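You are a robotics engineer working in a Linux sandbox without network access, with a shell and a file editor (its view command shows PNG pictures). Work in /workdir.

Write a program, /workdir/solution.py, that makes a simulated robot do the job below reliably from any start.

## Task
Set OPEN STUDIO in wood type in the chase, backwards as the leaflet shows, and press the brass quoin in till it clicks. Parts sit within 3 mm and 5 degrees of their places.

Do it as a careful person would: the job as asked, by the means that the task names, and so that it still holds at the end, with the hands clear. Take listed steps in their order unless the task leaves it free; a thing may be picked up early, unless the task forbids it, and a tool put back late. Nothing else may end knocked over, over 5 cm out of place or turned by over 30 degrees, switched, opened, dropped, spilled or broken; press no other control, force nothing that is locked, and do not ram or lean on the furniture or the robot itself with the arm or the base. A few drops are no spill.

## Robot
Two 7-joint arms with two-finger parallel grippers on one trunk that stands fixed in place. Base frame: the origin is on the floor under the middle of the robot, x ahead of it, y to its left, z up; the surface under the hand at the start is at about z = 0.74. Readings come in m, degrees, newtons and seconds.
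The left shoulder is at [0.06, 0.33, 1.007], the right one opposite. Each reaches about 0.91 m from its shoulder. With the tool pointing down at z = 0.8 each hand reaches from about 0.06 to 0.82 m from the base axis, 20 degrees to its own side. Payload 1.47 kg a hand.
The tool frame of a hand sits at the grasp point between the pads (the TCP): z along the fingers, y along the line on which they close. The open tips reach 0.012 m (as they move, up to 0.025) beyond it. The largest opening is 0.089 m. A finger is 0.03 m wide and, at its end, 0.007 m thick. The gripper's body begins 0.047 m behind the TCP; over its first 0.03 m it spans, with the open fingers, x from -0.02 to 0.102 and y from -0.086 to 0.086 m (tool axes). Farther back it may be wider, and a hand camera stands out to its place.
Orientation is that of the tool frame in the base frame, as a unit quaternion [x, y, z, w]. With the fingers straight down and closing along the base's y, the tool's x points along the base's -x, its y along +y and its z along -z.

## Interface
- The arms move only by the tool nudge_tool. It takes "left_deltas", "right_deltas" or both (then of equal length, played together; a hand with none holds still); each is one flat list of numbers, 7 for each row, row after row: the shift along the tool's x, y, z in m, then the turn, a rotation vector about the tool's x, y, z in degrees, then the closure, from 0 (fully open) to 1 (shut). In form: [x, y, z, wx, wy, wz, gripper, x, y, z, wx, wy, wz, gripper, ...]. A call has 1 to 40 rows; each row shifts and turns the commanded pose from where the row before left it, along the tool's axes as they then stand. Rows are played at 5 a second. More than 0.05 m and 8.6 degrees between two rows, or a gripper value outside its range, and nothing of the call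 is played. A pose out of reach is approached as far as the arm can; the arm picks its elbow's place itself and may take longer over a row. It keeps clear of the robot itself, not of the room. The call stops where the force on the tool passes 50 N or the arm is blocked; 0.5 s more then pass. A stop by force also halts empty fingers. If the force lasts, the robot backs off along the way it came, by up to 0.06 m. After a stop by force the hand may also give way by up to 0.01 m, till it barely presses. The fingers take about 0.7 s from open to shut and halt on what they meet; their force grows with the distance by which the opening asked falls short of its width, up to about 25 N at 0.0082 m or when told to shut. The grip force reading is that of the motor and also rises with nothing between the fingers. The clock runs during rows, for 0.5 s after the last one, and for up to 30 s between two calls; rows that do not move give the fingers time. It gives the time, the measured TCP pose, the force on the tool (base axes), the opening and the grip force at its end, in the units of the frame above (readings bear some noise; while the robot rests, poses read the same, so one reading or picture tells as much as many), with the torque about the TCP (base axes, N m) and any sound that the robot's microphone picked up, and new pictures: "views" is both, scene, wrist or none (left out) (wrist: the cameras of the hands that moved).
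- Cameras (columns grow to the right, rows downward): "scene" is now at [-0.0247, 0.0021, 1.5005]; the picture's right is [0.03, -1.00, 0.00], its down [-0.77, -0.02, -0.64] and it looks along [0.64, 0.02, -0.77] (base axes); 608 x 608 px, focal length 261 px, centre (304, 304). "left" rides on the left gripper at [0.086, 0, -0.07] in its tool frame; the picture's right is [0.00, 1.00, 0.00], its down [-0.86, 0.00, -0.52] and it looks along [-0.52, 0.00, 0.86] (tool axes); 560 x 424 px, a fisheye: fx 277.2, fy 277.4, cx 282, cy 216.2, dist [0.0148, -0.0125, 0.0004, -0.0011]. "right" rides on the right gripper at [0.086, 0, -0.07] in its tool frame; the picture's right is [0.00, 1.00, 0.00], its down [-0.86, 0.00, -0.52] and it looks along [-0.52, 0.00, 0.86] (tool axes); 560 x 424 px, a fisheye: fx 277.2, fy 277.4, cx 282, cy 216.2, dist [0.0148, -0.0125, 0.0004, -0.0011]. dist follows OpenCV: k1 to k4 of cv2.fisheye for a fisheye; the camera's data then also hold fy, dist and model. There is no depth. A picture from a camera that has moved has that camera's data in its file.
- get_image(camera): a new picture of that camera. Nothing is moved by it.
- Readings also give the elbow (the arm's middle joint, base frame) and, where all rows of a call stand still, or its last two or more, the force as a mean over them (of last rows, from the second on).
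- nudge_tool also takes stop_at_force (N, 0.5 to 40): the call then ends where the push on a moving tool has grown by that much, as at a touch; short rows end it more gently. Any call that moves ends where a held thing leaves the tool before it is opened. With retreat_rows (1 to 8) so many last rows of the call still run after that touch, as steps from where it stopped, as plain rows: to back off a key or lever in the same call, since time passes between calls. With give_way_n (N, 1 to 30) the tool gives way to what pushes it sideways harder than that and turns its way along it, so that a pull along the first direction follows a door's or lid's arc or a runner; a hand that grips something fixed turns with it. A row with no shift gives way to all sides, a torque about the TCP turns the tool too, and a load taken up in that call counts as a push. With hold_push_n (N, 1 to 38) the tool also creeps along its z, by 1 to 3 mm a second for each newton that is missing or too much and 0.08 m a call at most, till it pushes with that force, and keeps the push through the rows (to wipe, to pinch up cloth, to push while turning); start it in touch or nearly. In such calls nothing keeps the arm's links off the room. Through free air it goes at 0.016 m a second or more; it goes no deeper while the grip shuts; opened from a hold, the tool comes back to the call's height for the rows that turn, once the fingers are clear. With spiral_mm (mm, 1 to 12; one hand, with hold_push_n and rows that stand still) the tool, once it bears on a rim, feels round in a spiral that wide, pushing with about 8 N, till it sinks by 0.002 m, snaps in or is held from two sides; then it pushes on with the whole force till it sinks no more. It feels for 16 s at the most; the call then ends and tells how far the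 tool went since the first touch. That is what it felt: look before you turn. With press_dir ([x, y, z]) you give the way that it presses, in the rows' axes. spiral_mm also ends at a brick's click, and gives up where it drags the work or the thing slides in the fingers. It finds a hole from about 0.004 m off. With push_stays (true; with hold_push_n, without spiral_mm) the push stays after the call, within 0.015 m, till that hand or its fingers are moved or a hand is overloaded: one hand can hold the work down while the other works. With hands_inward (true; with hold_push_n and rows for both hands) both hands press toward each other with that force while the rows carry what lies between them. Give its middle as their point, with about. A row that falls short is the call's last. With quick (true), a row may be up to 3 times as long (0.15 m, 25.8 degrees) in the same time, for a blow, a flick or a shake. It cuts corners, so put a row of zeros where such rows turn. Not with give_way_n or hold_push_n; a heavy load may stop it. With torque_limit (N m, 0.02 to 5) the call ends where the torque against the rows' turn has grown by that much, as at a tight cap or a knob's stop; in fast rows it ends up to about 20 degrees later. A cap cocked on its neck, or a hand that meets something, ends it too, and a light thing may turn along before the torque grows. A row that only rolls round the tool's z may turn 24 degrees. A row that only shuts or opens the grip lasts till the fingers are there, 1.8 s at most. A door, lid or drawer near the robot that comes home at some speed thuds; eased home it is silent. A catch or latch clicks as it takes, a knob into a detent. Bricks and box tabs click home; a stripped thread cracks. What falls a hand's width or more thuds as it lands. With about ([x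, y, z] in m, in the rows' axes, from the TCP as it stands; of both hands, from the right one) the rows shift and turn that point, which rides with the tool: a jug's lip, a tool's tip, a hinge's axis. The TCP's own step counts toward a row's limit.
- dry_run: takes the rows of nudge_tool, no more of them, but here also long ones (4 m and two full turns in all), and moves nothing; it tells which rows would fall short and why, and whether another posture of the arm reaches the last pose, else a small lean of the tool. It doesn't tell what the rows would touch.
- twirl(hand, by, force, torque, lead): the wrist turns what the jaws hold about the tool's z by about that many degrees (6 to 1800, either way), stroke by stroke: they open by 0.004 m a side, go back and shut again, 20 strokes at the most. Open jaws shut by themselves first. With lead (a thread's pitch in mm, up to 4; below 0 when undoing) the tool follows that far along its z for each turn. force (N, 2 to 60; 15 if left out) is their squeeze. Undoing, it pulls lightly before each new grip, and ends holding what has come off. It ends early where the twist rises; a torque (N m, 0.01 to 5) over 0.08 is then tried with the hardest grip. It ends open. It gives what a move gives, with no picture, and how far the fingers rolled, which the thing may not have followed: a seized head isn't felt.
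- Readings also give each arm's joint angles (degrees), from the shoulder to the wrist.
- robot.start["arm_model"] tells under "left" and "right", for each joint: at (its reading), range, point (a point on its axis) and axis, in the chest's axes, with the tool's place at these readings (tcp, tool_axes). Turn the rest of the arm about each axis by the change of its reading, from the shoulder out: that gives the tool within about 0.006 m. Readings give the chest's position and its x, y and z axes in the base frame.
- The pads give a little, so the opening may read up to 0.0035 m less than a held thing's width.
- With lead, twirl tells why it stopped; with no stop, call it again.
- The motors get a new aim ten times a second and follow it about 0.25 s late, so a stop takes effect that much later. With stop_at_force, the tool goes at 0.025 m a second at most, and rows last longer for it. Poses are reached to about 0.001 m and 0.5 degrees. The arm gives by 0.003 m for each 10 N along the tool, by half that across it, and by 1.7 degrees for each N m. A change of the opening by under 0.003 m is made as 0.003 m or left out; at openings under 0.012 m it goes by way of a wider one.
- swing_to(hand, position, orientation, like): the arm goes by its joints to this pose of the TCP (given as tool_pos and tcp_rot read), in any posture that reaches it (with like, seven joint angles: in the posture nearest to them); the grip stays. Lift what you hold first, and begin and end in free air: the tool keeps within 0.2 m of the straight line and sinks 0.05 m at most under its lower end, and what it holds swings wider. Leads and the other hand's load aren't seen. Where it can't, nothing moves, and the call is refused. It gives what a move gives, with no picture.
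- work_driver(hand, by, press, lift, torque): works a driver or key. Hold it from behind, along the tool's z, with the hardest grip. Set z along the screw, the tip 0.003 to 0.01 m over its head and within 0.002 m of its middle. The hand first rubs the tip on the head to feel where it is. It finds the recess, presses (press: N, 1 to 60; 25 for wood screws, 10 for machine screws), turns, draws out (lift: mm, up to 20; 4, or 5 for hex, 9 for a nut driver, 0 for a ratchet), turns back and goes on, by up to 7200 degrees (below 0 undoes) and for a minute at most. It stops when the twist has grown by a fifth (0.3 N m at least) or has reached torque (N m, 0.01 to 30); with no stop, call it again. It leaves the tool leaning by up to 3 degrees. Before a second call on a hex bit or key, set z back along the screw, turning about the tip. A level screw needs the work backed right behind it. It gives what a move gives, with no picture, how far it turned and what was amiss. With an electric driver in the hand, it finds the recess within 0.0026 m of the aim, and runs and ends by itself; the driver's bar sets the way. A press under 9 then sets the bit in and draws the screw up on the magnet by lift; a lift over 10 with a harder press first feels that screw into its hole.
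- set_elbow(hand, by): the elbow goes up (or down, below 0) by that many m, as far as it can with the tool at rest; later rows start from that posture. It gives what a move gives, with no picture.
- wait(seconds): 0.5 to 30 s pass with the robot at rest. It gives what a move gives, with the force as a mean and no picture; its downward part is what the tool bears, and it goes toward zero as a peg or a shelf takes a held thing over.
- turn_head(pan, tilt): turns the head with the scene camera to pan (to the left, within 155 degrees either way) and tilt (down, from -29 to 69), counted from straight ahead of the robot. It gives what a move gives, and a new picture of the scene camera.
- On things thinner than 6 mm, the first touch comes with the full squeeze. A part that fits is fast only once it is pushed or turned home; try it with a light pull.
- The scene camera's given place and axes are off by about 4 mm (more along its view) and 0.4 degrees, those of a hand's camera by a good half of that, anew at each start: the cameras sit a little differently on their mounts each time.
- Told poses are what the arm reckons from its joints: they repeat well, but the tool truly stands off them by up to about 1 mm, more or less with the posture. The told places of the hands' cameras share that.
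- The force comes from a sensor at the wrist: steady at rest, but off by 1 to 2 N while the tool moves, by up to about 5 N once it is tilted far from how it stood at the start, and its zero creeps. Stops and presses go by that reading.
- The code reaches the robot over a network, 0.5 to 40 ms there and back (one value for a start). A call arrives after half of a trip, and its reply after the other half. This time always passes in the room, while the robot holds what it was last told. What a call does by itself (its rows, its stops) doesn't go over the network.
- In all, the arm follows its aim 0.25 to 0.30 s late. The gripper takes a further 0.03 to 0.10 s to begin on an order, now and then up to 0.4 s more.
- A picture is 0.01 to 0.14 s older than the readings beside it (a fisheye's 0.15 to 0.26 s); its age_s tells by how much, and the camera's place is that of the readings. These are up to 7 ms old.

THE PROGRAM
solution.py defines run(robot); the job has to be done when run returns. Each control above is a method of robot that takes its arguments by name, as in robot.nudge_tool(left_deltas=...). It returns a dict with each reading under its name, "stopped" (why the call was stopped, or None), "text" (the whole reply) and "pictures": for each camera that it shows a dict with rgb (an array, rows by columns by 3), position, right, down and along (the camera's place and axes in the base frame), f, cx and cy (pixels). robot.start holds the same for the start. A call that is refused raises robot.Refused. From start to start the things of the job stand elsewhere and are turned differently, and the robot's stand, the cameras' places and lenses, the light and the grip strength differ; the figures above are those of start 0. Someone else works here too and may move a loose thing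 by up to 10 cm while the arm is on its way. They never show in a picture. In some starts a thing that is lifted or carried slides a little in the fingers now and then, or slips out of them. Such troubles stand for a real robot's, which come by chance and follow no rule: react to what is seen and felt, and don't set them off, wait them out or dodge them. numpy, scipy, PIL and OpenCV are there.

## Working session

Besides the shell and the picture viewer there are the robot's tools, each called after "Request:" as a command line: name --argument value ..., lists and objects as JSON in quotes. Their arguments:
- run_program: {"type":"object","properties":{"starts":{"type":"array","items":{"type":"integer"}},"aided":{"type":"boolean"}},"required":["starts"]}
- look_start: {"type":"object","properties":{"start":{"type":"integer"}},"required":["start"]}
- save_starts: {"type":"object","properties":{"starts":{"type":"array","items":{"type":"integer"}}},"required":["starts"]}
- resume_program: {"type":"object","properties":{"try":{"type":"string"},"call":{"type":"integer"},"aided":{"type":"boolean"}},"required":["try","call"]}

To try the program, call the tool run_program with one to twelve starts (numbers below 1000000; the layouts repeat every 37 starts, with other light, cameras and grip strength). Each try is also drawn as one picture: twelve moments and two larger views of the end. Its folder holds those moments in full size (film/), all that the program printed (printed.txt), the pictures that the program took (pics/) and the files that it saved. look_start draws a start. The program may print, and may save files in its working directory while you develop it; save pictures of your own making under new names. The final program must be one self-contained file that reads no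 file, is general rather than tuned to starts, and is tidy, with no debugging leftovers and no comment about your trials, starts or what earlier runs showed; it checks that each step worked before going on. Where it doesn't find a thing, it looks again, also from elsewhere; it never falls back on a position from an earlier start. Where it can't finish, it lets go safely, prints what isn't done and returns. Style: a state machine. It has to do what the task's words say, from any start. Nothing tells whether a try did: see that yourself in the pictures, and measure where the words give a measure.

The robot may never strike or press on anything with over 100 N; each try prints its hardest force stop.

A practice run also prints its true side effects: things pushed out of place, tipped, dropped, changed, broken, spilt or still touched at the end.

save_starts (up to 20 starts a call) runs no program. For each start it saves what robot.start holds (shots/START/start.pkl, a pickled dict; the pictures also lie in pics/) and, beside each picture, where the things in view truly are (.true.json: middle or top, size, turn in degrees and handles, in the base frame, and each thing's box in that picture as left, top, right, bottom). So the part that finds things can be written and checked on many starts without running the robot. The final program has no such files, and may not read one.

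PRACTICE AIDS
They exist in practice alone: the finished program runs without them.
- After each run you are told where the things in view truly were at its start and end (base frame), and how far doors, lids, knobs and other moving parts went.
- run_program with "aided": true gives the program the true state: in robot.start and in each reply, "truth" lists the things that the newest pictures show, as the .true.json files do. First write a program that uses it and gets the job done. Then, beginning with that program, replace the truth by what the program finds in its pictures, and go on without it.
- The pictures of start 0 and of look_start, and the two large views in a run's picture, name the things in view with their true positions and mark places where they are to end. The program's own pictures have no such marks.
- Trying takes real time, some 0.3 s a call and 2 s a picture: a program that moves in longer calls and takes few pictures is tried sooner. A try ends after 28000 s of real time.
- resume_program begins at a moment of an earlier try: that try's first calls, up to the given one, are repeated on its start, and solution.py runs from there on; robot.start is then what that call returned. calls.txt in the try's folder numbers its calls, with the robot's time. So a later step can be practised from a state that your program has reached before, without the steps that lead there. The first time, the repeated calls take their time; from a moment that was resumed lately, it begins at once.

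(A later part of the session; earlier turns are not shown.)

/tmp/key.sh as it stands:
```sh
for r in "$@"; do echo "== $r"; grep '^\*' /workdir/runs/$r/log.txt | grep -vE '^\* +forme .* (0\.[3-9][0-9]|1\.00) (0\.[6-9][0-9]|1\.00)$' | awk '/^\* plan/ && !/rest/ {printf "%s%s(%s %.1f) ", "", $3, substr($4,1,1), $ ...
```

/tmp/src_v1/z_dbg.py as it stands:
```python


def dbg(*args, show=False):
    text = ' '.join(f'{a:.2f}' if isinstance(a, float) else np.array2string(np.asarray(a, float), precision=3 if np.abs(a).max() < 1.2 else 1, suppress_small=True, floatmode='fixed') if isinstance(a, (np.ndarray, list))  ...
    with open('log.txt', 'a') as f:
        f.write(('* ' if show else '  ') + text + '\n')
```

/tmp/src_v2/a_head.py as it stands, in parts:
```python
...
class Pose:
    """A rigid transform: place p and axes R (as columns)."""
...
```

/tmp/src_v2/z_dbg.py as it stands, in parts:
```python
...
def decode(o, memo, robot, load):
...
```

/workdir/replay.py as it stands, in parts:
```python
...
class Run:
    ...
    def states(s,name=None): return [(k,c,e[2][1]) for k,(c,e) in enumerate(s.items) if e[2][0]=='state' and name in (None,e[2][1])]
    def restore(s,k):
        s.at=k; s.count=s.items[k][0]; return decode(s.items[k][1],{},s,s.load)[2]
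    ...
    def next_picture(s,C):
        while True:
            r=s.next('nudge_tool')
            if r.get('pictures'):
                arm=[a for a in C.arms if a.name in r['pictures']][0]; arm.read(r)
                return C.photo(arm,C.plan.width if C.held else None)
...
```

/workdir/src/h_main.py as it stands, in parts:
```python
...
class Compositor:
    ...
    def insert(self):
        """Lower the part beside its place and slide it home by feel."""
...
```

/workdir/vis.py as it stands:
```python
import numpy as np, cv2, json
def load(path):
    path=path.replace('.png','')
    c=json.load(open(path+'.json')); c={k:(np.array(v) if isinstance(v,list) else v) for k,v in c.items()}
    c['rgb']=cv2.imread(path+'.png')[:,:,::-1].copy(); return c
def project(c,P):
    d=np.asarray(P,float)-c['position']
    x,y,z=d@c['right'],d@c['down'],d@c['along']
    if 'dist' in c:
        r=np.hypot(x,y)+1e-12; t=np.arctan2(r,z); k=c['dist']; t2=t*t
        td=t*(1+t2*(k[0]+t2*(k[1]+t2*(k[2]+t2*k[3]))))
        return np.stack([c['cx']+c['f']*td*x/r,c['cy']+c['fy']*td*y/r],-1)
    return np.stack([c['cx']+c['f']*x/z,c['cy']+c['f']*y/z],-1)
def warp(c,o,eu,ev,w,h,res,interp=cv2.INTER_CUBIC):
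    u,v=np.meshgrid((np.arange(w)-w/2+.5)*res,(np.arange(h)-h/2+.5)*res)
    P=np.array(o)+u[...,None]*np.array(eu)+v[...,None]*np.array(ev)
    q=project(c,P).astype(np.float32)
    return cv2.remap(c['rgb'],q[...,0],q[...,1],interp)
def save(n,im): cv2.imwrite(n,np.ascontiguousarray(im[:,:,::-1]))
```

Request:
run_program --starts '[2,3,4,6]'

```text
start 2: the program ran to its end; ended at 916 s after 293 calls; force stops 0; side effects: none; picture: runs/011_start2/film.png
truly, at the start (base frame, m): wooden spacer middle [0.674, -0.071, 0.761], turned -179.0 degrees; letter o type middle [0.636, -0.513, 0.764], turned -18.0 degrees; letter p type middle [0.725, 0.017, 0.764], turned 15.0 degrees; letter e type middle [0.723, -0.284, 0.764], turned -34.0 degrees; letter n type middle [0.527, 0.183, 0.764], turned -11.0 degrees; wooden spacer middle [0.413, -0.33, 0.749], turned 149.0 degrees; furniture stick middle [0.705, 0.095, 0.761], turned 171.0 degrees; letter s type middle [0.591, 0.001, 0.764], turned -31.0 degrees; letter t type middle [0.719, -0.446, 0.764], turned -113.0 degrees; letter u type middle [0.508, -0.559, 0.764], turned 117.0 degrees; letter d type middle [0.392, 0.085, 0.752], turned -159.0 degrees; letter i type middle [0.71, -0.363, 0.764], turned 113.0 degrees; letter o type middle [0.511, 0.019, 0.764], turned 49.0 degrees; furniture stick middle [0.64, -0.39, 0.761], turned -89.0 degrees; spring quoin middle [0.714, -0.187, 0.763], turned -43.0 degrees; iron chase middle [0.54, -0.17, 0.759], turned -90.0 degrees
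truly, at the end (base frame, m): wooden spacer middle [0.586, -0.102, 0.765], turned -90.0 degrees; letter o type middle [0.562, -0.474, 0.764], turned -30.0 degrees; letter p type middle [0.586, -0.184, 0.768], turned -90.0 degrees; letter e type middle [0.586, -0.157, 0.768], turned -90.0 degrees; letter n type middle [0.586, -0.129, 0.768], turned -90.0 degrees; wooden spacer middle [0.586, -0.239, 0.765], turned 90.0 degrees; furniture stick middle [0.705, 0.095, 0.761], turned 171.0 degrees; letter s type middle [0.591, 0.001, 0.764], turned -31.0 degrees; letter t type middle [0.719, -0.446, 0.764], turned -113.0 degrees; letter u type middle [0.508, -0.559, 0.764], turned 117.0 degrees; letter d type middle [0.392, 0.085, 0.752], turned -159.0 degrees; letter i type middle [0.71, -0.363, 0.764], turned 113.0 degrees; letter o type middle [0.586, -0.213, 0.768], turned 90.0 degrees; furniture stick middle [0.556, -0.17, 0.765], turned 89.0 degrees; spring quoin middle [0.714, -0.187, 0.763], turned -43.0 degrees; watercolour block middle [0.48, -0.7, 0.748], turned -105.0 degrees
Not done: no way to take the stick.

start 3: the program ran to its end; ended at 1324 s after 446 calls; force stops 0; side effects: none; picture: runs/011_start3/film.png
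truly, at the start (base frame, m): wooden spacer middle [0.517, 0.178, 0.761], turned -130.0 degrees; letter o type middle [0.716, -0.261, 0.764], turned 73.0 degrees; letter p type middle [0.55, 0.326, 0.764], turned 157.0 degrees; letter e type middle [0.73, -0.176, 0.764], turned -7.0 degrees; letter n type middle [0.413, 0.094, 0.752], turned -90.0 degrees; wooden spacer middle [0.526, -0.38, 0.761], turned 32.0 degrees; furniture stick middle [0.694, 0.195, 0.761], turned 94.0 degrees; letter s type middle [0.64, 0.165, 0.764], turned -100.0 degrees; letter t type middle [0.689, -0.111, 0.764], turned -91.0 degrees; letter u type middle [0.523, -0.459, 0.764], turned 35.0 degrees; letter d type middle [0.421, 0.181, 0.752], turned 125.0 degrees; letter i type middle [0.418, -0.227, 0.752], turned 112.0 degrees; letter o type middle [0.726, -0.025, 0.764], turned 151.0 degrees; furniture stick middle [0.406, -0.364, 0.756], turned 154.0 degrees; spring quoin middle [0.641, 0.099, 0.763], turned 55.0 degrees; iron chase middle [0.54, -0.07, 0.759], turned -90.0 degrees
truly, at the end (base frame, m): wooden spacer middle [0.587, -0.003, 0.765], turned 90.0 degrees; letter o type middle [0.531, -0.008, 0.768], turned -90.0 degrees; letter p type middle [0.587, -0.084, 0.768], turned -90.0 degrees; letter e type middle [0.587, -0.058, 0.768], turned -90.0 degrees; letter n type middle [0.587, -0.029, 0.768], turned 90.0 degrees; wooden spacer middle [0.587, -0.14, 0.765], turned 90.0 degrees; furniture stick middle [0.503, -0.071, 0.765], turned -90.0 degrees; letter s type middle [0.531, -0.137, 0.768], turned 90.0 degrees; letter t type middle [0.531, -0.111, 0.768], turned -90.0 degrees; letter u type middle [0.531, -0.083, 0.768], turned -90.0 degrees; letter d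 type middle [0.531, -0.053, 0.768], turned -90.0 degrees; letter i type middle [0.531, -0.031, 0.768], turned 90.0 degrees; letter o type middle [0.587, -0.114, 0.768], turned 90.0 degrees; furniture stick middle [0.559, -0.07, 0.765], turned -90.0 degrees; spring quoin middle [0.485, -0.071, 0.767], turned -90.0 degrees; watercolour block middle [0.48, -0.6, 0.748], turned -105.0 degrees
The forme is set and the quoin has clicked.

start 4: the program ran to its end; ended at 1267 s after 440 calls; force stops 0; side effects: none; picture: runs/011_start4/film.png
truly, at the start (base frame, m): wooden spacer middle [0.516, 0.156, 0.761], turned -29.0 degrees; letter o type middle [0.461, -0.26, 0.752], turned -117.0 degrees; letter p type middle [0.769, -0.25, 0.764], turned 45.0 degrees; letter e type middle [0.675, -0.546, 0.764], turned -139.0 degrees; letter n type middle [0.759, -0.004, 0.764], turned -84.0 degrees; wooden spacer middle [0.64, -0.316, 0.761], turned -123.0 degrees; furniture stick middle [0.704, 0.166, 0.761], turned 72.0 degrees; letter s type middle [0.458, 0.039, 0.752], turned 37.0 degrees; letter t type middle [0.47, -0.342, 0.752], turned 12.0 degrees; letter u type middle [0.535, -0.551, 0.764], turned 143.0 degrees; letter d type middle [0.724, -0.125, 0.764], turned -50.0 degrees; letter i type middle [0.562, -0.495, 0.764], turned -102.0 degrees; letter o type middle [0.579, 0.157, 0.764], turned 167.0 degrees; furniture stick middle [0.697, -0.371, 0.761], turned -83.0 degrees; spring quoin middle [0.732, -0.066, 0.763], turned 28.0 degrees; iron chase middle [0.59, -0.17, 0.759], turned -90.0 degrees
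truly, at the end (base frame, m): wooden spacer middle [0.637, -0.239, 0.765], turned -90.0 degrees; letter o type middle [0.637, -0.213, 0.768], turned -90.0 degrees; letter p type middle [0.637, -0.184, 0.768], turned -90.0 degrees; letter e type middle [0.637, -0.158, 0.768], turned 65.0 degrees; letter n type middle [0.637, -0.13, 0.768], turned -90.0 degrees; wooden spacer middle [0.637, -0.104, 0.765], turned -90.0 degrees; furniture stick middle [0.553, -0.17, 0.765], turned -90.0 degrees; letter s type middle [0.581, -0.236, 0.768], turned 90.0 degrees; letter t type middle [0.581, -0.21, 0.768], turned -90.0 degrees; letter u type middle [0.581, -0.182, 0.768], turned -90.0 degrees; letter d type middle [0.581, -0.152, 0.768], turned -90.0 degrees; letter i type middle [0.581, -0.13, 0.768], turned -90.0 degrees; letter o type middle [0.581, -0.108, 0.768], turned -90.0 degrees; furniture stick middle [0.609, -0.17, 0.765], turned 90.0 degrees; spring quoin middle [0.535, -0.17, 0.767], turned -90.0 degrees; watercolour block middle [0.53, -0.7, 0.748], turned -105.0 degrees
The forme is set and the quoin has clicked.

start 6: the program ran to its end; ended at 1771 s after 573 calls; force stops 0; side effects: none; picture: runs/011_start6/film.png
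truly, at the start (base frame, m): wooden spacer middle [0.393, 0.074, 0.749], turned -54.0 degrees; letter o type middle [0.67, -0.39, 0.764], turned 56.0 degrees; letter p type middle [0.388, -0.077, 0.752], turned 48.0 degrees; letter e type middle [0.495, -0.415, 0.764], turned -59.0 degrees; letter n type middle [0.538, 0.329, 0.764], turned 87.0 degrees; wooden spacer middle [0.417, -0.396, 0.749], turned -92.0 degrees; furniture stick middle [0.497, 0.252, 0.761], turned -16.0 degrees; letter s type middle [0.715, 0.167, 0.764], turned 160.0 degrees; letter t type middle [0.742, -0.252, 0.764], turned 175.0 degrees; letter u type middle [0.686, -0.177, 0.764], turned 97.0 degrees; letter d type middle [0.425, 0.181, 0.752], turned 35.0 degrees; letter i type middle [0.386, -0.162, 0.752], turned -6.0 degrees; letter o type middle [0.681, -0.024, 0.764], turned 7.0 degrees; furniture stick middle [0.487, -0.208, 0.761], turned 168.0 degrees; spring quoin middle [0.712, -0.114, 0.763], turned 152.0 degrees; iron chase middle [0.54, -0.07, 0.759], turned -90.0 degrees
truly, at the end (base frame, m): wooden spacer middle [0.587, -0.139, 0.765], turned -90.0 degrees; letter o type middle [0.587, -0.113, 0.768], turned -90.0 degrees; letter p type middle [0.587, -0.084, 0.768], turned -90.0 degrees; letter e type middle [0.587, -0.057, 0.768], turned -90.0 degrees; letter n type middle [0.587, -0.029, 0.768], turned -90.0 degrees; wooden spacer middle [0.587, -0.002, 0.765], turned -90.0 degrees; furniture stick middle [0.503, -0.07, 0.765], turned 90.0 degrees; letter s type middle [0.531, -0.136, 0.768], turned -90.0 degrees; letter t type middle [0.531, -0.11, 0.768], turned -90.0 degrees; letter u type middle [0.531, -0.082, 0.768], turned -90.0 degrees; letter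 d type middle [0.531, -0.052, 0.768], turned -90.0 degrees; letter i type middle [0.531, -0.03, 0.768], turned 90.0 degrees; letter o type middle [0.531, -0.007, 0.768], turned -90.0 degrees; furniture stick middle [0.559, -0.07, 0.765], turned -90.0 degrees; spring quoin middle [0.485, -0.07, 0.767], turned -90.0 degrees; watercolour block middle [0.48, -0.6, 0.748], turned -105.0 degrees
The forme is set and the quoin has clicked.
```

```bash
cd /workdir; sh /tmp/key.sh 011_start2 011_start4 | cut -c1-170
```

```text
== 011_start2
* chase [ 0.539 -0.169  0.759] found D/2 O S U N O I T E P spacer stick spacer stick quoin
spacer(r 0.1) 
* INJECT drop spacer 0.01
* lost None 0.00
* chase [ 0.541 -0.169  0.756] found E T D U I P O N O S stick spacer spacer stick quoin
spacer(r 0.1) O(r 0.1) 
* missed 0.00
O(r 0.1) 
* INJECT drop O 0.07
* lost None 0.00
* around 4 E T D U I P N S stick spacer stick quoin O O
O(r 0.1) P(l 1.8) 
* INJECT drop P 0.28
* lost None 0.00
* around 4 E T D U I N stick spacer stick quoin O P S
* plan P left 5.72 [ 0.633 -0.008  0.765] tool [175.3   0.1  -0.7] tip [ 0.0  0.0 -4.5] rest
P(r 0.1) 
* lower False [-0.879  0.459  0.541]
E(r 0.1) 
* INJECT drop E 1
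* lost None 0.00
* around 4 T D U I N stick spacer stick quoin S O/180 E
* plan E right 26.25 [ 0.571 -0.152  0.767] tool [-87.6   0.0  -0.0] tip [-2.0  0.0 -3.0] rest
E(r 0.1) N(l 0.5) 
* lower False [-0.168 -0.108  0.626]
spacer(r 1.5) 
* INJECT drop spacer 0.25
* lost None 0.00
* around 4 T D U I stick stick quoin S O/180 spacer
spacer(r 3.6) stick(r 2.2) 
* INJECT drop stick 1
* lost None 0.00
* around 4 T D U I stick quoin S O/180 stick
* chase [ 0.541 -0.170  0.755] found U S D O I T stick stick/1 quoin
* chase [ 0.540 -0.170  0.758] found D S U O I T stick stick quoin
* chase [ 0.541 -0.170  0.756] found D T U I S O stick stick quoin

== 011_start4
* chase [ 0.590 -0.170  0.756] found S O T O E U I D P N spacer spacer stick stick quoin
spacer(r 0.2) 
* INJECT drop spacer 0.43
* lost None 0.00
* around 4 S O T O E U I D P N spacer stick stick quoin spacer/24
spacer(r 0.3) 
*   forme spacer [-3.0 -0.4] 0.45 0.97 0.49
O(r 0.1) P(r 1.1) E(r 0.1) N(l 4.5) 
* INJECT drop N 0.48
* lost None 0.00
* around 4 S O T U I D stick stick quoin spacer/24 N
N(r 0.1) spacer(r 2.3) 
* INJECT drop spacer 0.35
* lost None 0.00
* around 4 S O T U I D stick stick quoin spacer
spacer(r 1.5) 
* around 4 S O T U I D stick stick quoin
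stick(r 2.2) S(r 0.1) 
* drop inf
S(r 0.1) T(r 0.1) 
* INJECT drop T 0.86
* lost None 0.00
* around 4 O U I D stick quoin T/83
* plan T right 28.54 [ 0.552 -0.200  0.772] tool [-47.7   8.4  -4.5] tip [ 0.000  0.000 -0.000] rest
* around 4 O U I D stick quoin T
T(r 0.1) U(r 0.1) 
* INJECT drop U 0.14
* lost None 0.00
* around 4 O I D stick quoin U/90
* plan U right 8.36 [ 0.527 -0.529  0.773] tool [-93.0 -60.0  -0.0] tip [ 0.0  4.0 -1.5] rest
U(r 0.1) D(r 0.9) I(r 0.3) 
* INJECT drop I 1
* lost None 0.00
* around 4 O stick quoin I
* plan I right 27.48 [ 0.564 -0.127  0.768] tool [-89.1  -0.0  -0.0] tip [-8.0  0.0  3.0] rest
I(r 0.3) O(l 0.7) stick(l 3.3) quoin(r 3.3) 
* INJECT quoin offset -2.69
*   forme quoin [ 3.7 -1.2] 0.82 0.91 0.53
* touch [ 0.4 -0.1  2.8]
* push 22 [0.8 0.6 2.3] [-7.9 -2.4 21.4] 0
* touch [0.3 0.2 2.6]
* push 32 [0.2 0.6 2.1] [-12.9  -4.2  32.1] 0
* around 4 quoin/4
* plan quoin right 27.27 [ 0.536 -0.173  0.769] tool [-180.0   -1.0    4.1] tip [0.0 8.0 4.0] rest
quoin(r 1.4) 
*   forme quoin [-0.7 -1.4] -0.76 0.67 0.46
* touch [ 0.753 -0.093  0.747]
* heard: snap
* push 22 [ 1.153  0.107 -0.453] [-10.0  -4.0  22.0] 1
```

```bash
cd /workdir && sh /tmp/key.sh 011_start3 011_start6 | cut -c1-150 | grep -v '^\* lost  *None'
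```

```text
== 011_start3
* chase [ 0.540 -0.070  0.755] found D U P I N S T O O E stick/6 spacer spacer stick quoin
spacer(r 0.1) O(r 1.8) P(l 0.1) 
* INJECT drop P 1
* around 4 D U I N S T O E stick/6 spacer stick quoin P
* plan P left 25.45 [ 0.565 -0.081  0.768] tool [-88.6   0.6   0.2] tip [-2.0  0.0 -4.5] rest
P(l 0.1) E(r 1.0) 
* INJECT drop E 0.62
* around 4 D U I N S T O stick/6 spacer stick quoin E/180
* plan E right 11.34 [ 0.557 -0.212  0.762] tool [102.1  30.0   0.0] tip [ 0.000  0.000 -0.000] rest
* around 4 D U I N S T O stick/6 spacer stick quoin E/90
* plan E right 8.41 [ 0.546 -0.246  0.763] tool [-90.2 -60.0   0.0] tip [-4.0  0.0 -6.0] rest
* not in reach right [90.2 -0.0  0.0] [90.1 -0.0  0.0]
* not in reach right [-89.8   0.0  -0.0] [-89.9   0.0  -0.0]
E(l 2.3) N(l 0.2) spacer(l 1.5) 
*   forme spacer [-1.2  2.0] -0.26 0.99 0.52
stick(l 2.2) 
* INJECT drop stick 0.26
* around 4 D U I S T O stick/6 quoin stick/22
stick(r 2.5) 
* plan S left 8.53 [0.640 0.165 0.762] tool [170.8 -15.0   0.0] tip [ 0.0 16.0 -4.5] rest
S(l 0.1) 
* drop inf
S(l 0.1) T(r 0.2) U(r 0.1) D(r 2.5) I(r 1.0) O(r 5.0) 
* plan stick left 19.95 [0.624 0.148 0.758] tool [-149.6    0.0    0.0] tip [-8.0 -3.0  0.0] rest
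* around 4 quoin O/180 stick
stick(l 5.3) quoin(l 1.4) 
* INJECT drop quoin 1
* around 4 O/180 quoin/15
* plan quoin left 25.89 [ 0.485 -0.068  0.773] tool [-0.1 -7.3 -0.3] tip [ 0.0  8.0 -5.0] rest
quoin(l 1.4) 
* INJECT quoin offset -2.51
* touch [0.0 0.1 4.1]
* push 22 [ 0.7 -0.8  3.7] [-5.6  8.0 21.1] 0
* touch [ 0.3 -0.0  4.1]
* push 32 [ 0.8 -0.6  3.7] [-8.5 12.1 32.2] 0
* around 4 O/180 quoin/5
* plan quoin left 26.93 [ 0.486 -0.075  0.769] tool [-0.1  1.2 -4.6] tip [0.0 8.0 2.5] rest
quoin(l 1.4) 
* touch [ 0.2 -0.6  2.0]
* heard: snap
* push 22 [ 0.321 -0.731  0.925] [-9.3  6.7 22.1] 1

== 011_start6
* chase [ 0.540 -0.070  0.756] found I D N P E O O U S P/22 spacer spacer stick stick quoin
spacer(r 0.1) 
* INJECT drop spacer 0.54
* around 4 I D N P E O O U S P/22 spacer stick stick quoin spacer
spacer(r 0.1) O(r 0.1) 
* INJECT drop O 1
* around 4 I D N P E O U S P/22 spacer stick stick quoin O
* plan O right 26.21 [ 0.571 -0.110  0.767] tool [94.3 -0.0  0.0] tip [ 0.0  0.0 -3.0] rest
O(r 0.1) P(r 0.1) E(r 0.1) N(l 0.1) 
* INJECT drop N 0.18
* around 4 I D O U S P/22 spacer stick stick quoin N/180
* plan N left 11.38 [0.576 0.296 0.763] tool [-133.8   30.0    0.0] tip [ 0.000  0.000 -0.000] rest
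* around 4 I D O U S P/22 spacer stick stick quoin N/90
* plan N left 8.83 [0.664 0.260 0.768] tool [-149.7   15.0    0.0] tip [ 4.0  0.0 -0.0] rest
N(l 0.1) spacer(r 1.5) 
* INJECT drop spacer 1
* around 4 I D O U S P/22 stick stick quoin spacer
* plan spacer right 27.63 [ 0.571 -0.000  0.765] tool [90.4 -0.0 -0.0] tip [6.0 0.0 3.5] rest
spacer(r 1.5) 
*   forme spacer [ 1.073 -0.227] -0.15 0.60 0.57
stick(r 2.2) S(l 2.0) 
* INJECT drop S 0.81
* around 4 I D O U P/22 stick quoin S
S(l 3.2) 
* chase [ 0.540 -0.069  0.756] found D T O U I stick quoin
T(r 3.3) 
* INJECT drop T 1
* around 4 D O U I stick quoin T/90
* plan T right 30.08 [ 0.507 -0.080  0.770] tool [-113.2   15.0    0.0] tip [ 4.0  0.0 -1.5] rest
T(r 0.1) U(r 0.1) 
* INJECT drop U 0.90
* around 4 D O I stick quoin U/172
* plan U right 12.19 [ 0.504 -0.038  0.770] tool [-77.9  22.0  -8.9] tip [ 0.0  0.0 -3.0] rest
* around 4 D O I stick U/90
* plan U right 8.34 [ 0.367 -0.012  0.755] tool [110.5 -60.0   0.0] tip [ 2.0  0.0 -6.0] rest
U(r 0.1) D(r 0.2) I(r 0.3) O(r 0.7) 
* INJECT drop O 0.36
* around 4 stick quoin O/90
* plan O right 15.65 [ 0.671 -0.015  0.768] tool [-47.4   0.0   0.0] tip [ 6.0  0.0 -7.5] rest
* around 4 stick quoin O/90
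* plan O right 8.93 [0.545 0.112 0.768] tool [130.8  15.0   0.0] tip [6.0 0.0 1.5] rest
O(r 0.5) stick(l 2.2) 
* INJECT drop stick 0.81
* around 4 quoin stick/83
* plan stick left 22.23 [ 0.483 -0.032  0.771] tool [99.1  3.6  6.7] tip [16.0  3.0  0.0] rest
* around 4 quoin N/180 stick
stick(l 5.3) quoin(r 2.1) 
* INJECT drop quoin 1
* around 4 N/180 quoin/18
* plan quoin right 25.98 [ 0.485 -0.072  0.773] tool [-179.9   10.3   -0.1] tip [ 0.0  8.0 -5.0] rest
quoin(r 1.4) 
* INJECT quoin offset -2.88
* touch [ 0.2 -0.5  2.9]
* push 22 [1.3 0.6 2.5] [-9.0 -3.2 22.7] 0
* touch [-1.0  0.0  3.0]
* push 32 [1.0 1.5 2.2] [-11.8  -4.1  31.4] 0
* around 4 N/180 quoin/3
* plan quoin right 26.80 [ 0.485 -0.071  0.769] tool [-179.9    1.4    3.2] tip [0.0 8.0 2.5] rest
quoin(r 1.4) 
* touch [0.000 0.197 0.733]
* heard: snap
* push 22 [ 0.500  0.097 -0.467] [-10.0  -3.6  21.8] 1
```

```bash
cd /workdir && awk '/plan E/{p=1} /plan stick/{p=0} p' runs/011_start4/log.txt | grep -vE 'follow|forme (spacer|O|P) ' | cut -c1-130 | head -90; cat > /tmp/v3.py <<'E'
import sys; sys.path.insert(0,'/workdir')
from replay import *
R=Run(sys.argv[1]); ims=[]
for i in map(int,sys.argv[3:]):
    k=R.states(sys.argv[2])[i][0]
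    C=R.restore(k); pic=R.next_picture(C); ims.append(pic.rgb[20:380,60:500])
while len(ims)%3: ims.append(ims[0]*0)
cv2.imwrite('/tmp/o.png',np.vstack([np.hstack(ims[i:i+3]) for i in range(0,len(ims),3)])[:,:,::-1])
E
python3 /tmp/v3.py 011_start4 check 3 4 5 6 12 14
```

```text
* plan E right 0.11 [ 0.675 -0.546  0.764] tool [41.0 -0.0  0.0] tip [-6.0  0.0 -6.0] 
  approach 78 39s
  seen E [-0.400  0.206  0.000] -0.51 0.00 0.72 0.76
  grip 79 39s
  at pick [-0.833 -0.005 -0.295] 
  gap 0.00 [-0.300  0.000  0.200]
  carry 82 39s
  in hand [-0.391  0.050  0.102] [-0.1 -1.3  0.0] 0.57 0.68 chase True [1.057 0.828] -90.45
  insert 83 39s
  drop 0.80
  lower True [ 0.342 -0.289 -0.214]
  slide True [-1.3 -0.6  0.9] [-0.5  1.4 -0.1]
  slide False [-0.855 -0.675  0.386] [-0.1  3.3  0.1]
  push 87 39s
  lower True [ 0.897 -0.917  0.043]
  slide True [ 0.9 -5.1  0.0] [-0.600  0.100 -0.400]
  check 93 39s
  chase True [ 591.3 -171.2] -90.12
*   forme E [-1.9 -1.2] -0.40 0.56 0.73
  choose 94 40s
* plan N left 4.49 [ 0.759 -0.004  0.764] tool [ 96.3 -37.5  -0.0] tip [ 0.000  0.000 -0.000] 
  approach 97 41s
  seen N [-0.830  0.322  0.000] -0.38 0.00 0.66 0.87
  grip 98 41s
  at pick [ 0.612 -0.250  0.412] 
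  gap 0.00 [-0.100 -1.000  1.100]
  carry 101 41s
* INJECT drop N 0.48
  recover 102 41s
* lost None 0.00
  look_around 104 41s
    forme E [-1.4 -0.4] -0.25 0.26 0.71
* around 4 S O T U I D stick stick quoin spacer/24 N
  choose 108 47s
* plan N right 0.05 [ 0.608 -0.049  0.764] tool [83.6  0.0 -0.0] tip [-2.0  0.0 -4.5] 
  approach 111 48s
  seen N [0.646 0.237 0.001] -0.57 0.00 0.51 0.70
  grip 112 49s
  at pick [0.604 0.818 0.005] 
  gap 0.00 [-0.300  0.000 -0.100]
  carry 115 49s
  in hand [-0.211 -0.027 -0.034] [-0.350 -0.868 -0.301] 0.43 0.60 chase True [ 1.073 -0.406] -90.55
  insert 116 49s
  drop 0.80
  lower True [-0.699 -0.354 -0.623]
  slide True [-1.7 -0.7 -0.4] [-0.1  1.2 -0.2]
  slide False [-0.797 -0.517 -0.024] [-0.3  4.1 -0.5]
  push 120 49s
  lower True [ 0.361 -0.054  0.270]
  slide True [-0.3 -2.2  0.3] [-1.3  0.2  0.0]
  check 126 49s
  chase True [ 591.6 -170.7] -89.91
    forme E [ 0.583 -0.176] -0.66 0.17 0.19
*   forme N [-7.2 -2.5] 3.11 0.46 0.72
  push 127 50s
  lower True [ 0.237 -0.883 -0.328]
  slide True [ 0.2 -1.3  0.1] [-0.700 -0.100  0.100]
  check 132 50s
  chase True [ 591.0 -170.9] -89.97
    forme E [ 0.955 -0.111] -0.13 0.16 0.22
    forme N [-7.8 -1.2] -0.64 0.46 0.75
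  push 133 50s
  lower True [-0.128 -0.037 -0.146]
  slide True [-0.323 -0.861  0.454] [-0.800 -0.200  0.100]
  check 138 50s
  chase True [ 591.1 -171.0] -89.99
    forme E [ 2.5 -0.6] -5.32 0.13 0.12
    forme N [-8.3 -1.7] -0.75 0.46 0.76
  choose 139 51s
* plan spacer right 2.29 [ 0.637 -0.283  0.768] tool [172.6  -0.2 -24.0] tip [-8.0  0.0  2.0] 
  approach 140 51s
  seen spacer [ 0.046 -0.065  0.223] 0.08 23.98 0.97 0.86
  grip 141 52s
  at pick [-0.304 -0.293  0.718] 
  gap 0.00 [-0.100  0.000 -0.100]
  carry 144 52s
* INJECT drop spacer 0.35
  recover 145 52s
* lost None 0.00
  look_around 147 52s
    forme E [ 3.0 -1.4] -5.94 0.08 0.18
    forme N [-7.2 -0.1] -0.24 0.44 0.71
* around 4 S O T U I D stick stick quoin spacer
  choose 151 56s
* plan spacer right 1.46 [ 0.574 -0.219  0.765] tool [-52.9  -0.0  -0.0] tip [8.0 0.0 0.5] 
  approach 152 56s
  seen spacer [0.253 0.049 0.003] -0.12 0.00 0.93 0.90
  grip 153 56s
  at pick [-0.2 -1.0  1.4] 
  gap 0.00 [-0.200 -0.100 -0.700]
```

View /tmp/o.png

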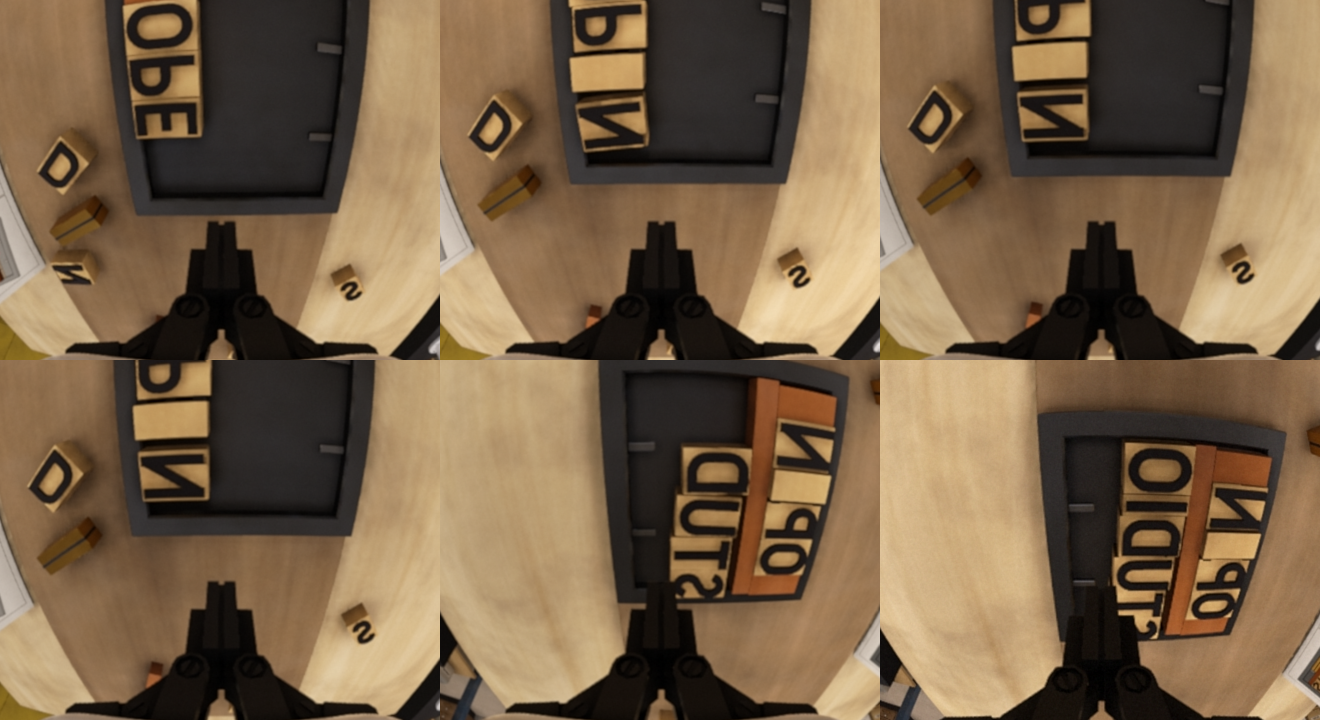

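```bash
cd /workdir && python3 - <<'E'
import sys; sys.path.insert(0,'/workdir')
from replay import *
R=Run('011_start4')
for c,e in R.items:
    if 114<=c<=126 and e[2][0]=='call':
        _,name,kw,r=decode(e,{},R,lambda n:None)
        rows=np.array(kw.get('right_deltas',[])).reshape(-1,7)
        print(c,name,len(rows),rows[:,:3].sum(0)*1000,'t',r['time'],np.array(r['right_tool_pos'])*1000,r['right_contact_force'],r['right_finger_gap'],(r['stopped'] or '')[:50])
E
sed -n 108,128p runs/011_start4/calls.txt
```

```text
114 nudge_tool 1 [0. 0. 0.] t 330.0 [607.2 -48.6 783.1] [-0.3, 0.0, -0.1] 0.042 
115 nudge_tool 4 [  0.12   0.11 -40.  ] t 331.4 [607.5 -48.6 823.4] [-0.4, -0.2, -0.6] 0.042 
116 nudge_tool 9 [ 76.44 -17.95   7.51] t 333.8 [ 620.4 -124.8  816. ] [-0.3, 0.0, -0.4] 0.042 
117 nudge_tool 13 [ 1.83  0.04 28.08] t 337.2 [ 620.1 -125.6  787.3] [-0.5, -0.3, 0.3] 0.042 
118 nudge_tool 11 [ 5.9   0.02 -0.05] t 340.0 [ 619.7 -128.6  787.5] [-0.1, 1.2, -0.2] 0.042 stopped in row 11 (right hand): the force on the t
119 nudge_tool 6 [ 2.89  0.01 -0.03] t 341.8 [ 619.9 -129.5  787.9] [-0.3, 4.1, -0.5] 0.042 
120 nudge_tool 1 [0. 0. 0.] t 343.6 [ 620.  -129.1  787.7] [-0.5, 0.0, -0.2] 0.0468 
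121 nudge_tool 4 [ -0.  -0. -58.] t 345.0 [ 619.5 -133.3  845.2] [-1.0, -0.2, -0.3] 0.0468 
122 nudge_tool 4 [-3.32 36.12 24.02] t 346.4 [ 584.3 -129.5  821.6] [-0.6, -0.1, -0.3] 0.0 
123 nudge_tool 1 [0. 0. 0.] t 347.2 [ 584.2 -129.4  821.2] [-0.4, -0.2, -0.3] 0.0 
124 nudge_tool 10 [ 0.54  0.82 28.06] t 349.8 [ 583.4 -129.9  793.4] [-0.3, -0.1, -0.2] 0.0 
125 nudge_tool 30 [  0.18 -26.68   0.07] t 355.7 [ 606.7 -129.5  793.4] [-1.3, 0.2, 0.0] 0.0 stopped in row 27 (right hand): the force on the t
126 nudge_tool 2 [-0.02  2.5  -0.01] t 356.7 [ 604.2 -129.8  793.7] [-0.4, -0.4, -0.1] 0.0 
108 303.1 s nudge_tool
109 316.0 s nudge_tool
110 318.2 s swing_to
111 318.2 s dry_run
112 324.5 s nudge_tool
113 328.4 s nudge_tool
114 330.0 s nudge_tool
115 331.4 s nudge_tool
116 333.8 s nudge_tool
117 337.2 s nudge_tool
118 340.0 s nudge_tool
119 341.8 s nudge_tool
120 343.6 s nudge_tool
121 345.0 s nudge_tool
122 346.4 s nudge_tool
123 347.2 s nudge_tool
124 349.8 s nudge_tool
125 355.7 s nudge_tool
126 356.7 s nudge_tool
127 359.1 s nudge_tool
128 361.6 s nudge_tool
```

```bash
cd /workdir && cat > /tmp/dev.py <<'E'
import sys; sys.path.insert(0,'/workdir')
from replay import *
rec=[]
for n in sys.argv[1:]:
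    R=Run(n); prev=None; state=''
    for c,e in R.items:
        if e[2][0]=='state': state=e[2][1]
        if e[2][0]=='call' and e[2][1]!='dry_run':
            _,name,kw,r=decode(e,{},R,lambda n:None)
            if name=='nudge_tool' and prev and not r['stopped'] and 'hold_push_n' not in kw:
                a='left' if 'left_deltas' in kw else 'right'
                P=Pose(prev[a+'_tool_pos'],Rotation.from_quat(prev[a+'_tcp_rot']).as_matrix()); P0=P
                rows=np.array(kw[a+'_deltas']).reshape(-1,7)
                for w in rows: P=P@Pose(w[:3],Rotation.from_rotvec(w[3:6],degrees=True).as_matrix())
                err=(np.array(r[a+'_tool_pos'])-P.p)*1000
                j0,j1=np.array(prev[a+'_joint angles']),np.array(r[a+'_joint angles'])
                rec.append((n,c,state,len(rows),np.linalg.norm(P.p-P0.p)*1000,np.linalg.norm(rows[-1,:3])*1000,err,j0,j1,r['time']-prev['time'],'stop_at_force' in kw))
            prev=r
import pickle; pickle.dump(rec,open('/tmp/rec.pkl','wb'))
for st in ('push','grip','insert','check','carry','approach','lay_down'):
    e=np.array([np.linalg.norm(x[6][:2]) for x in rec if x[2]==st]); print(st,len(e),np.percentile(e,[50,90,99,100]))
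for x in sorted([x for x in rec if x[2] in('push','grip','insert','check','lay_down')],key=lambda x:-np.linalg.norm(x[6][:2]))[:22]:
    print(x[0][:11],x[1],x[2],x[3],'%.0f %.0f'%x[4:6],x[6].round(1),x[7][:4].round(),(x[8]-x[7])[:5].round(),'%.1f'%x[9],x[10])
E
python3 /tmp/dev.py 010_start0 010_start5 010_start8 010_start9 011_start2 011_start3 011_start4 011_start6
```

```text
push 564 [0.46 1.01 1.52 3.4 ]
grip 544 [0.36 0.82 1.29 1.41]
insert 327 [0.61 1.51 2.39 2.85]
check 123 [ 0.49  1.01  1.63 15.39]
carry 151 [0.72 1.35 2.01 2.42]
approach 181 [0.5  1.03 1.55 2.31]
lay_down 137 [0.41 1.11 1.62 2.25]
010_start5 322 check 9 86 0 [-1.7 15.3 -5. ] [38. 60. -7. 53.] [  0.   8.   1. -27.  -1.] 1.8 False
011_start4 121 push 4 58 28 [-0.3 -3.4 -0.5] [-2. 39. 25. 97.] [-1. -6.  1. -1.  3.] 1.4 False
010_start8 104 insert 1 0 0 [ 0.9 -2.7 -0.6] [18. 43. 22. 88.] [ 0.  0. -0. -0. -0.] 0.9 False
010_start0 107 push 4 58 28 [-0.2 -2.8  0.1] [ 33.  40. -10.  90.] [ 0. -5. -0. -2. -1.] 1.4 False
011_start3 26 insert 1 0 0 [ 0.3 -2.7  0. ] [ 17.  29.   5. 110.] [-0. -0. -0.  0.  0.] 0.9 False
010_start0 105 insert 6 3 1 [-0.2  2.4  0.1] [ 33.  40. -10.  90.] [ 0.  0. -0. -0. -0.] 1.8 True
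010_start5 294 insert 6 3 1 [-0.4  2.4  0.1] [24. 51.  3. 70.] [-0. -0.  0.  0.  0.] 1.8 True
010_start5 252 insert 1 0 0 [-0.8 -2.2  0.4] [27. 59.  5. 58.] [ 0.  0.  0. -0.  0.] 1.0 False
011_start3 25 insert 6 2 0 [-0.1  2.3  0.2] [ 17.  29.   4. 110.] [-0. -0.  0.  0.  0.] 1.8 True
010_start8 168 lay_down 23 391 17 [ 1.9 -1.3  0.6] [ 4. 50. 51. 89.] [-23. -28. -29.  27.  31.] 6.6 False
010_start9 215 insert 1 0 0 [-0.8 -2.1  0.4] [35. 42. 11. 88.] [ 0.  0.  0. -0. -0.] 0.9 False
010_start5 296 insert 1 0 0 [-0.3 -2.2 -2.2] [24. 52.  3. 70.] [ 0.  0. -0.  0. -0.] 0.9 False
010_start8 103 insert 6 3 1 [-0.3  2.1  0.4] [18. 43. 22. 88.] [-0. -0.  0.  0.  0.] 1.8 True
011_start4 87 insert 1 0 0 [ 0.3 -2.1  0. ] [ 44.  39. -31.  99.] [ 0.  0. -0.  0.  0.] 1.0 False
010_start0 86 insert 1 0 0 [ 0.2 -2.1  0.2] [ 53.  58. -31.  67.] [ 0. -0. -0.  0.  0.] 1.0 False
011_start4 86 insert 6 2 0 [-0.1  2.1 -0.5] [ 44.  40. -32.  99.] [-0. -0.  0.  0.  0.] 1.8 True
010_start0 85 insert 6 2 0 [0.4 2.  0.2] [ 53.  58. -31.  67.] [-0. -0.  0.  0.  0.] 1.8 True
011_start4 119 insert 6 3 1 [0.2 2.  0.4] [-1. 39. 25. 97.] [-0. -0.  0.  0.  0.] 1.8 True
010_start8 180 insert 1 0 0 [-0.7 -1.8  0.1] [ 6. 53. 49. 89.] [ 0.  0.  0. -0.  0.] 1.0 False
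011_start6 89 insert 10 5 1 [-0.1  1.9 -0.1] [ 39.  33. -15. 104.] [-0. -0. -0.  0.  0.] 2.5 True
011_start3 210 push 2 3 0 [1.8 0.2 0.1] [-11.  38.  44. 108.] [-0. -0.  0.  0. -0.] 1.0 False
010_start0 58 insert 8 4 1 [0.3 1.7 0.2] [28. 49.  4. 75.] [ 0.  0.  0. -1.  0.] 2.2 True
```

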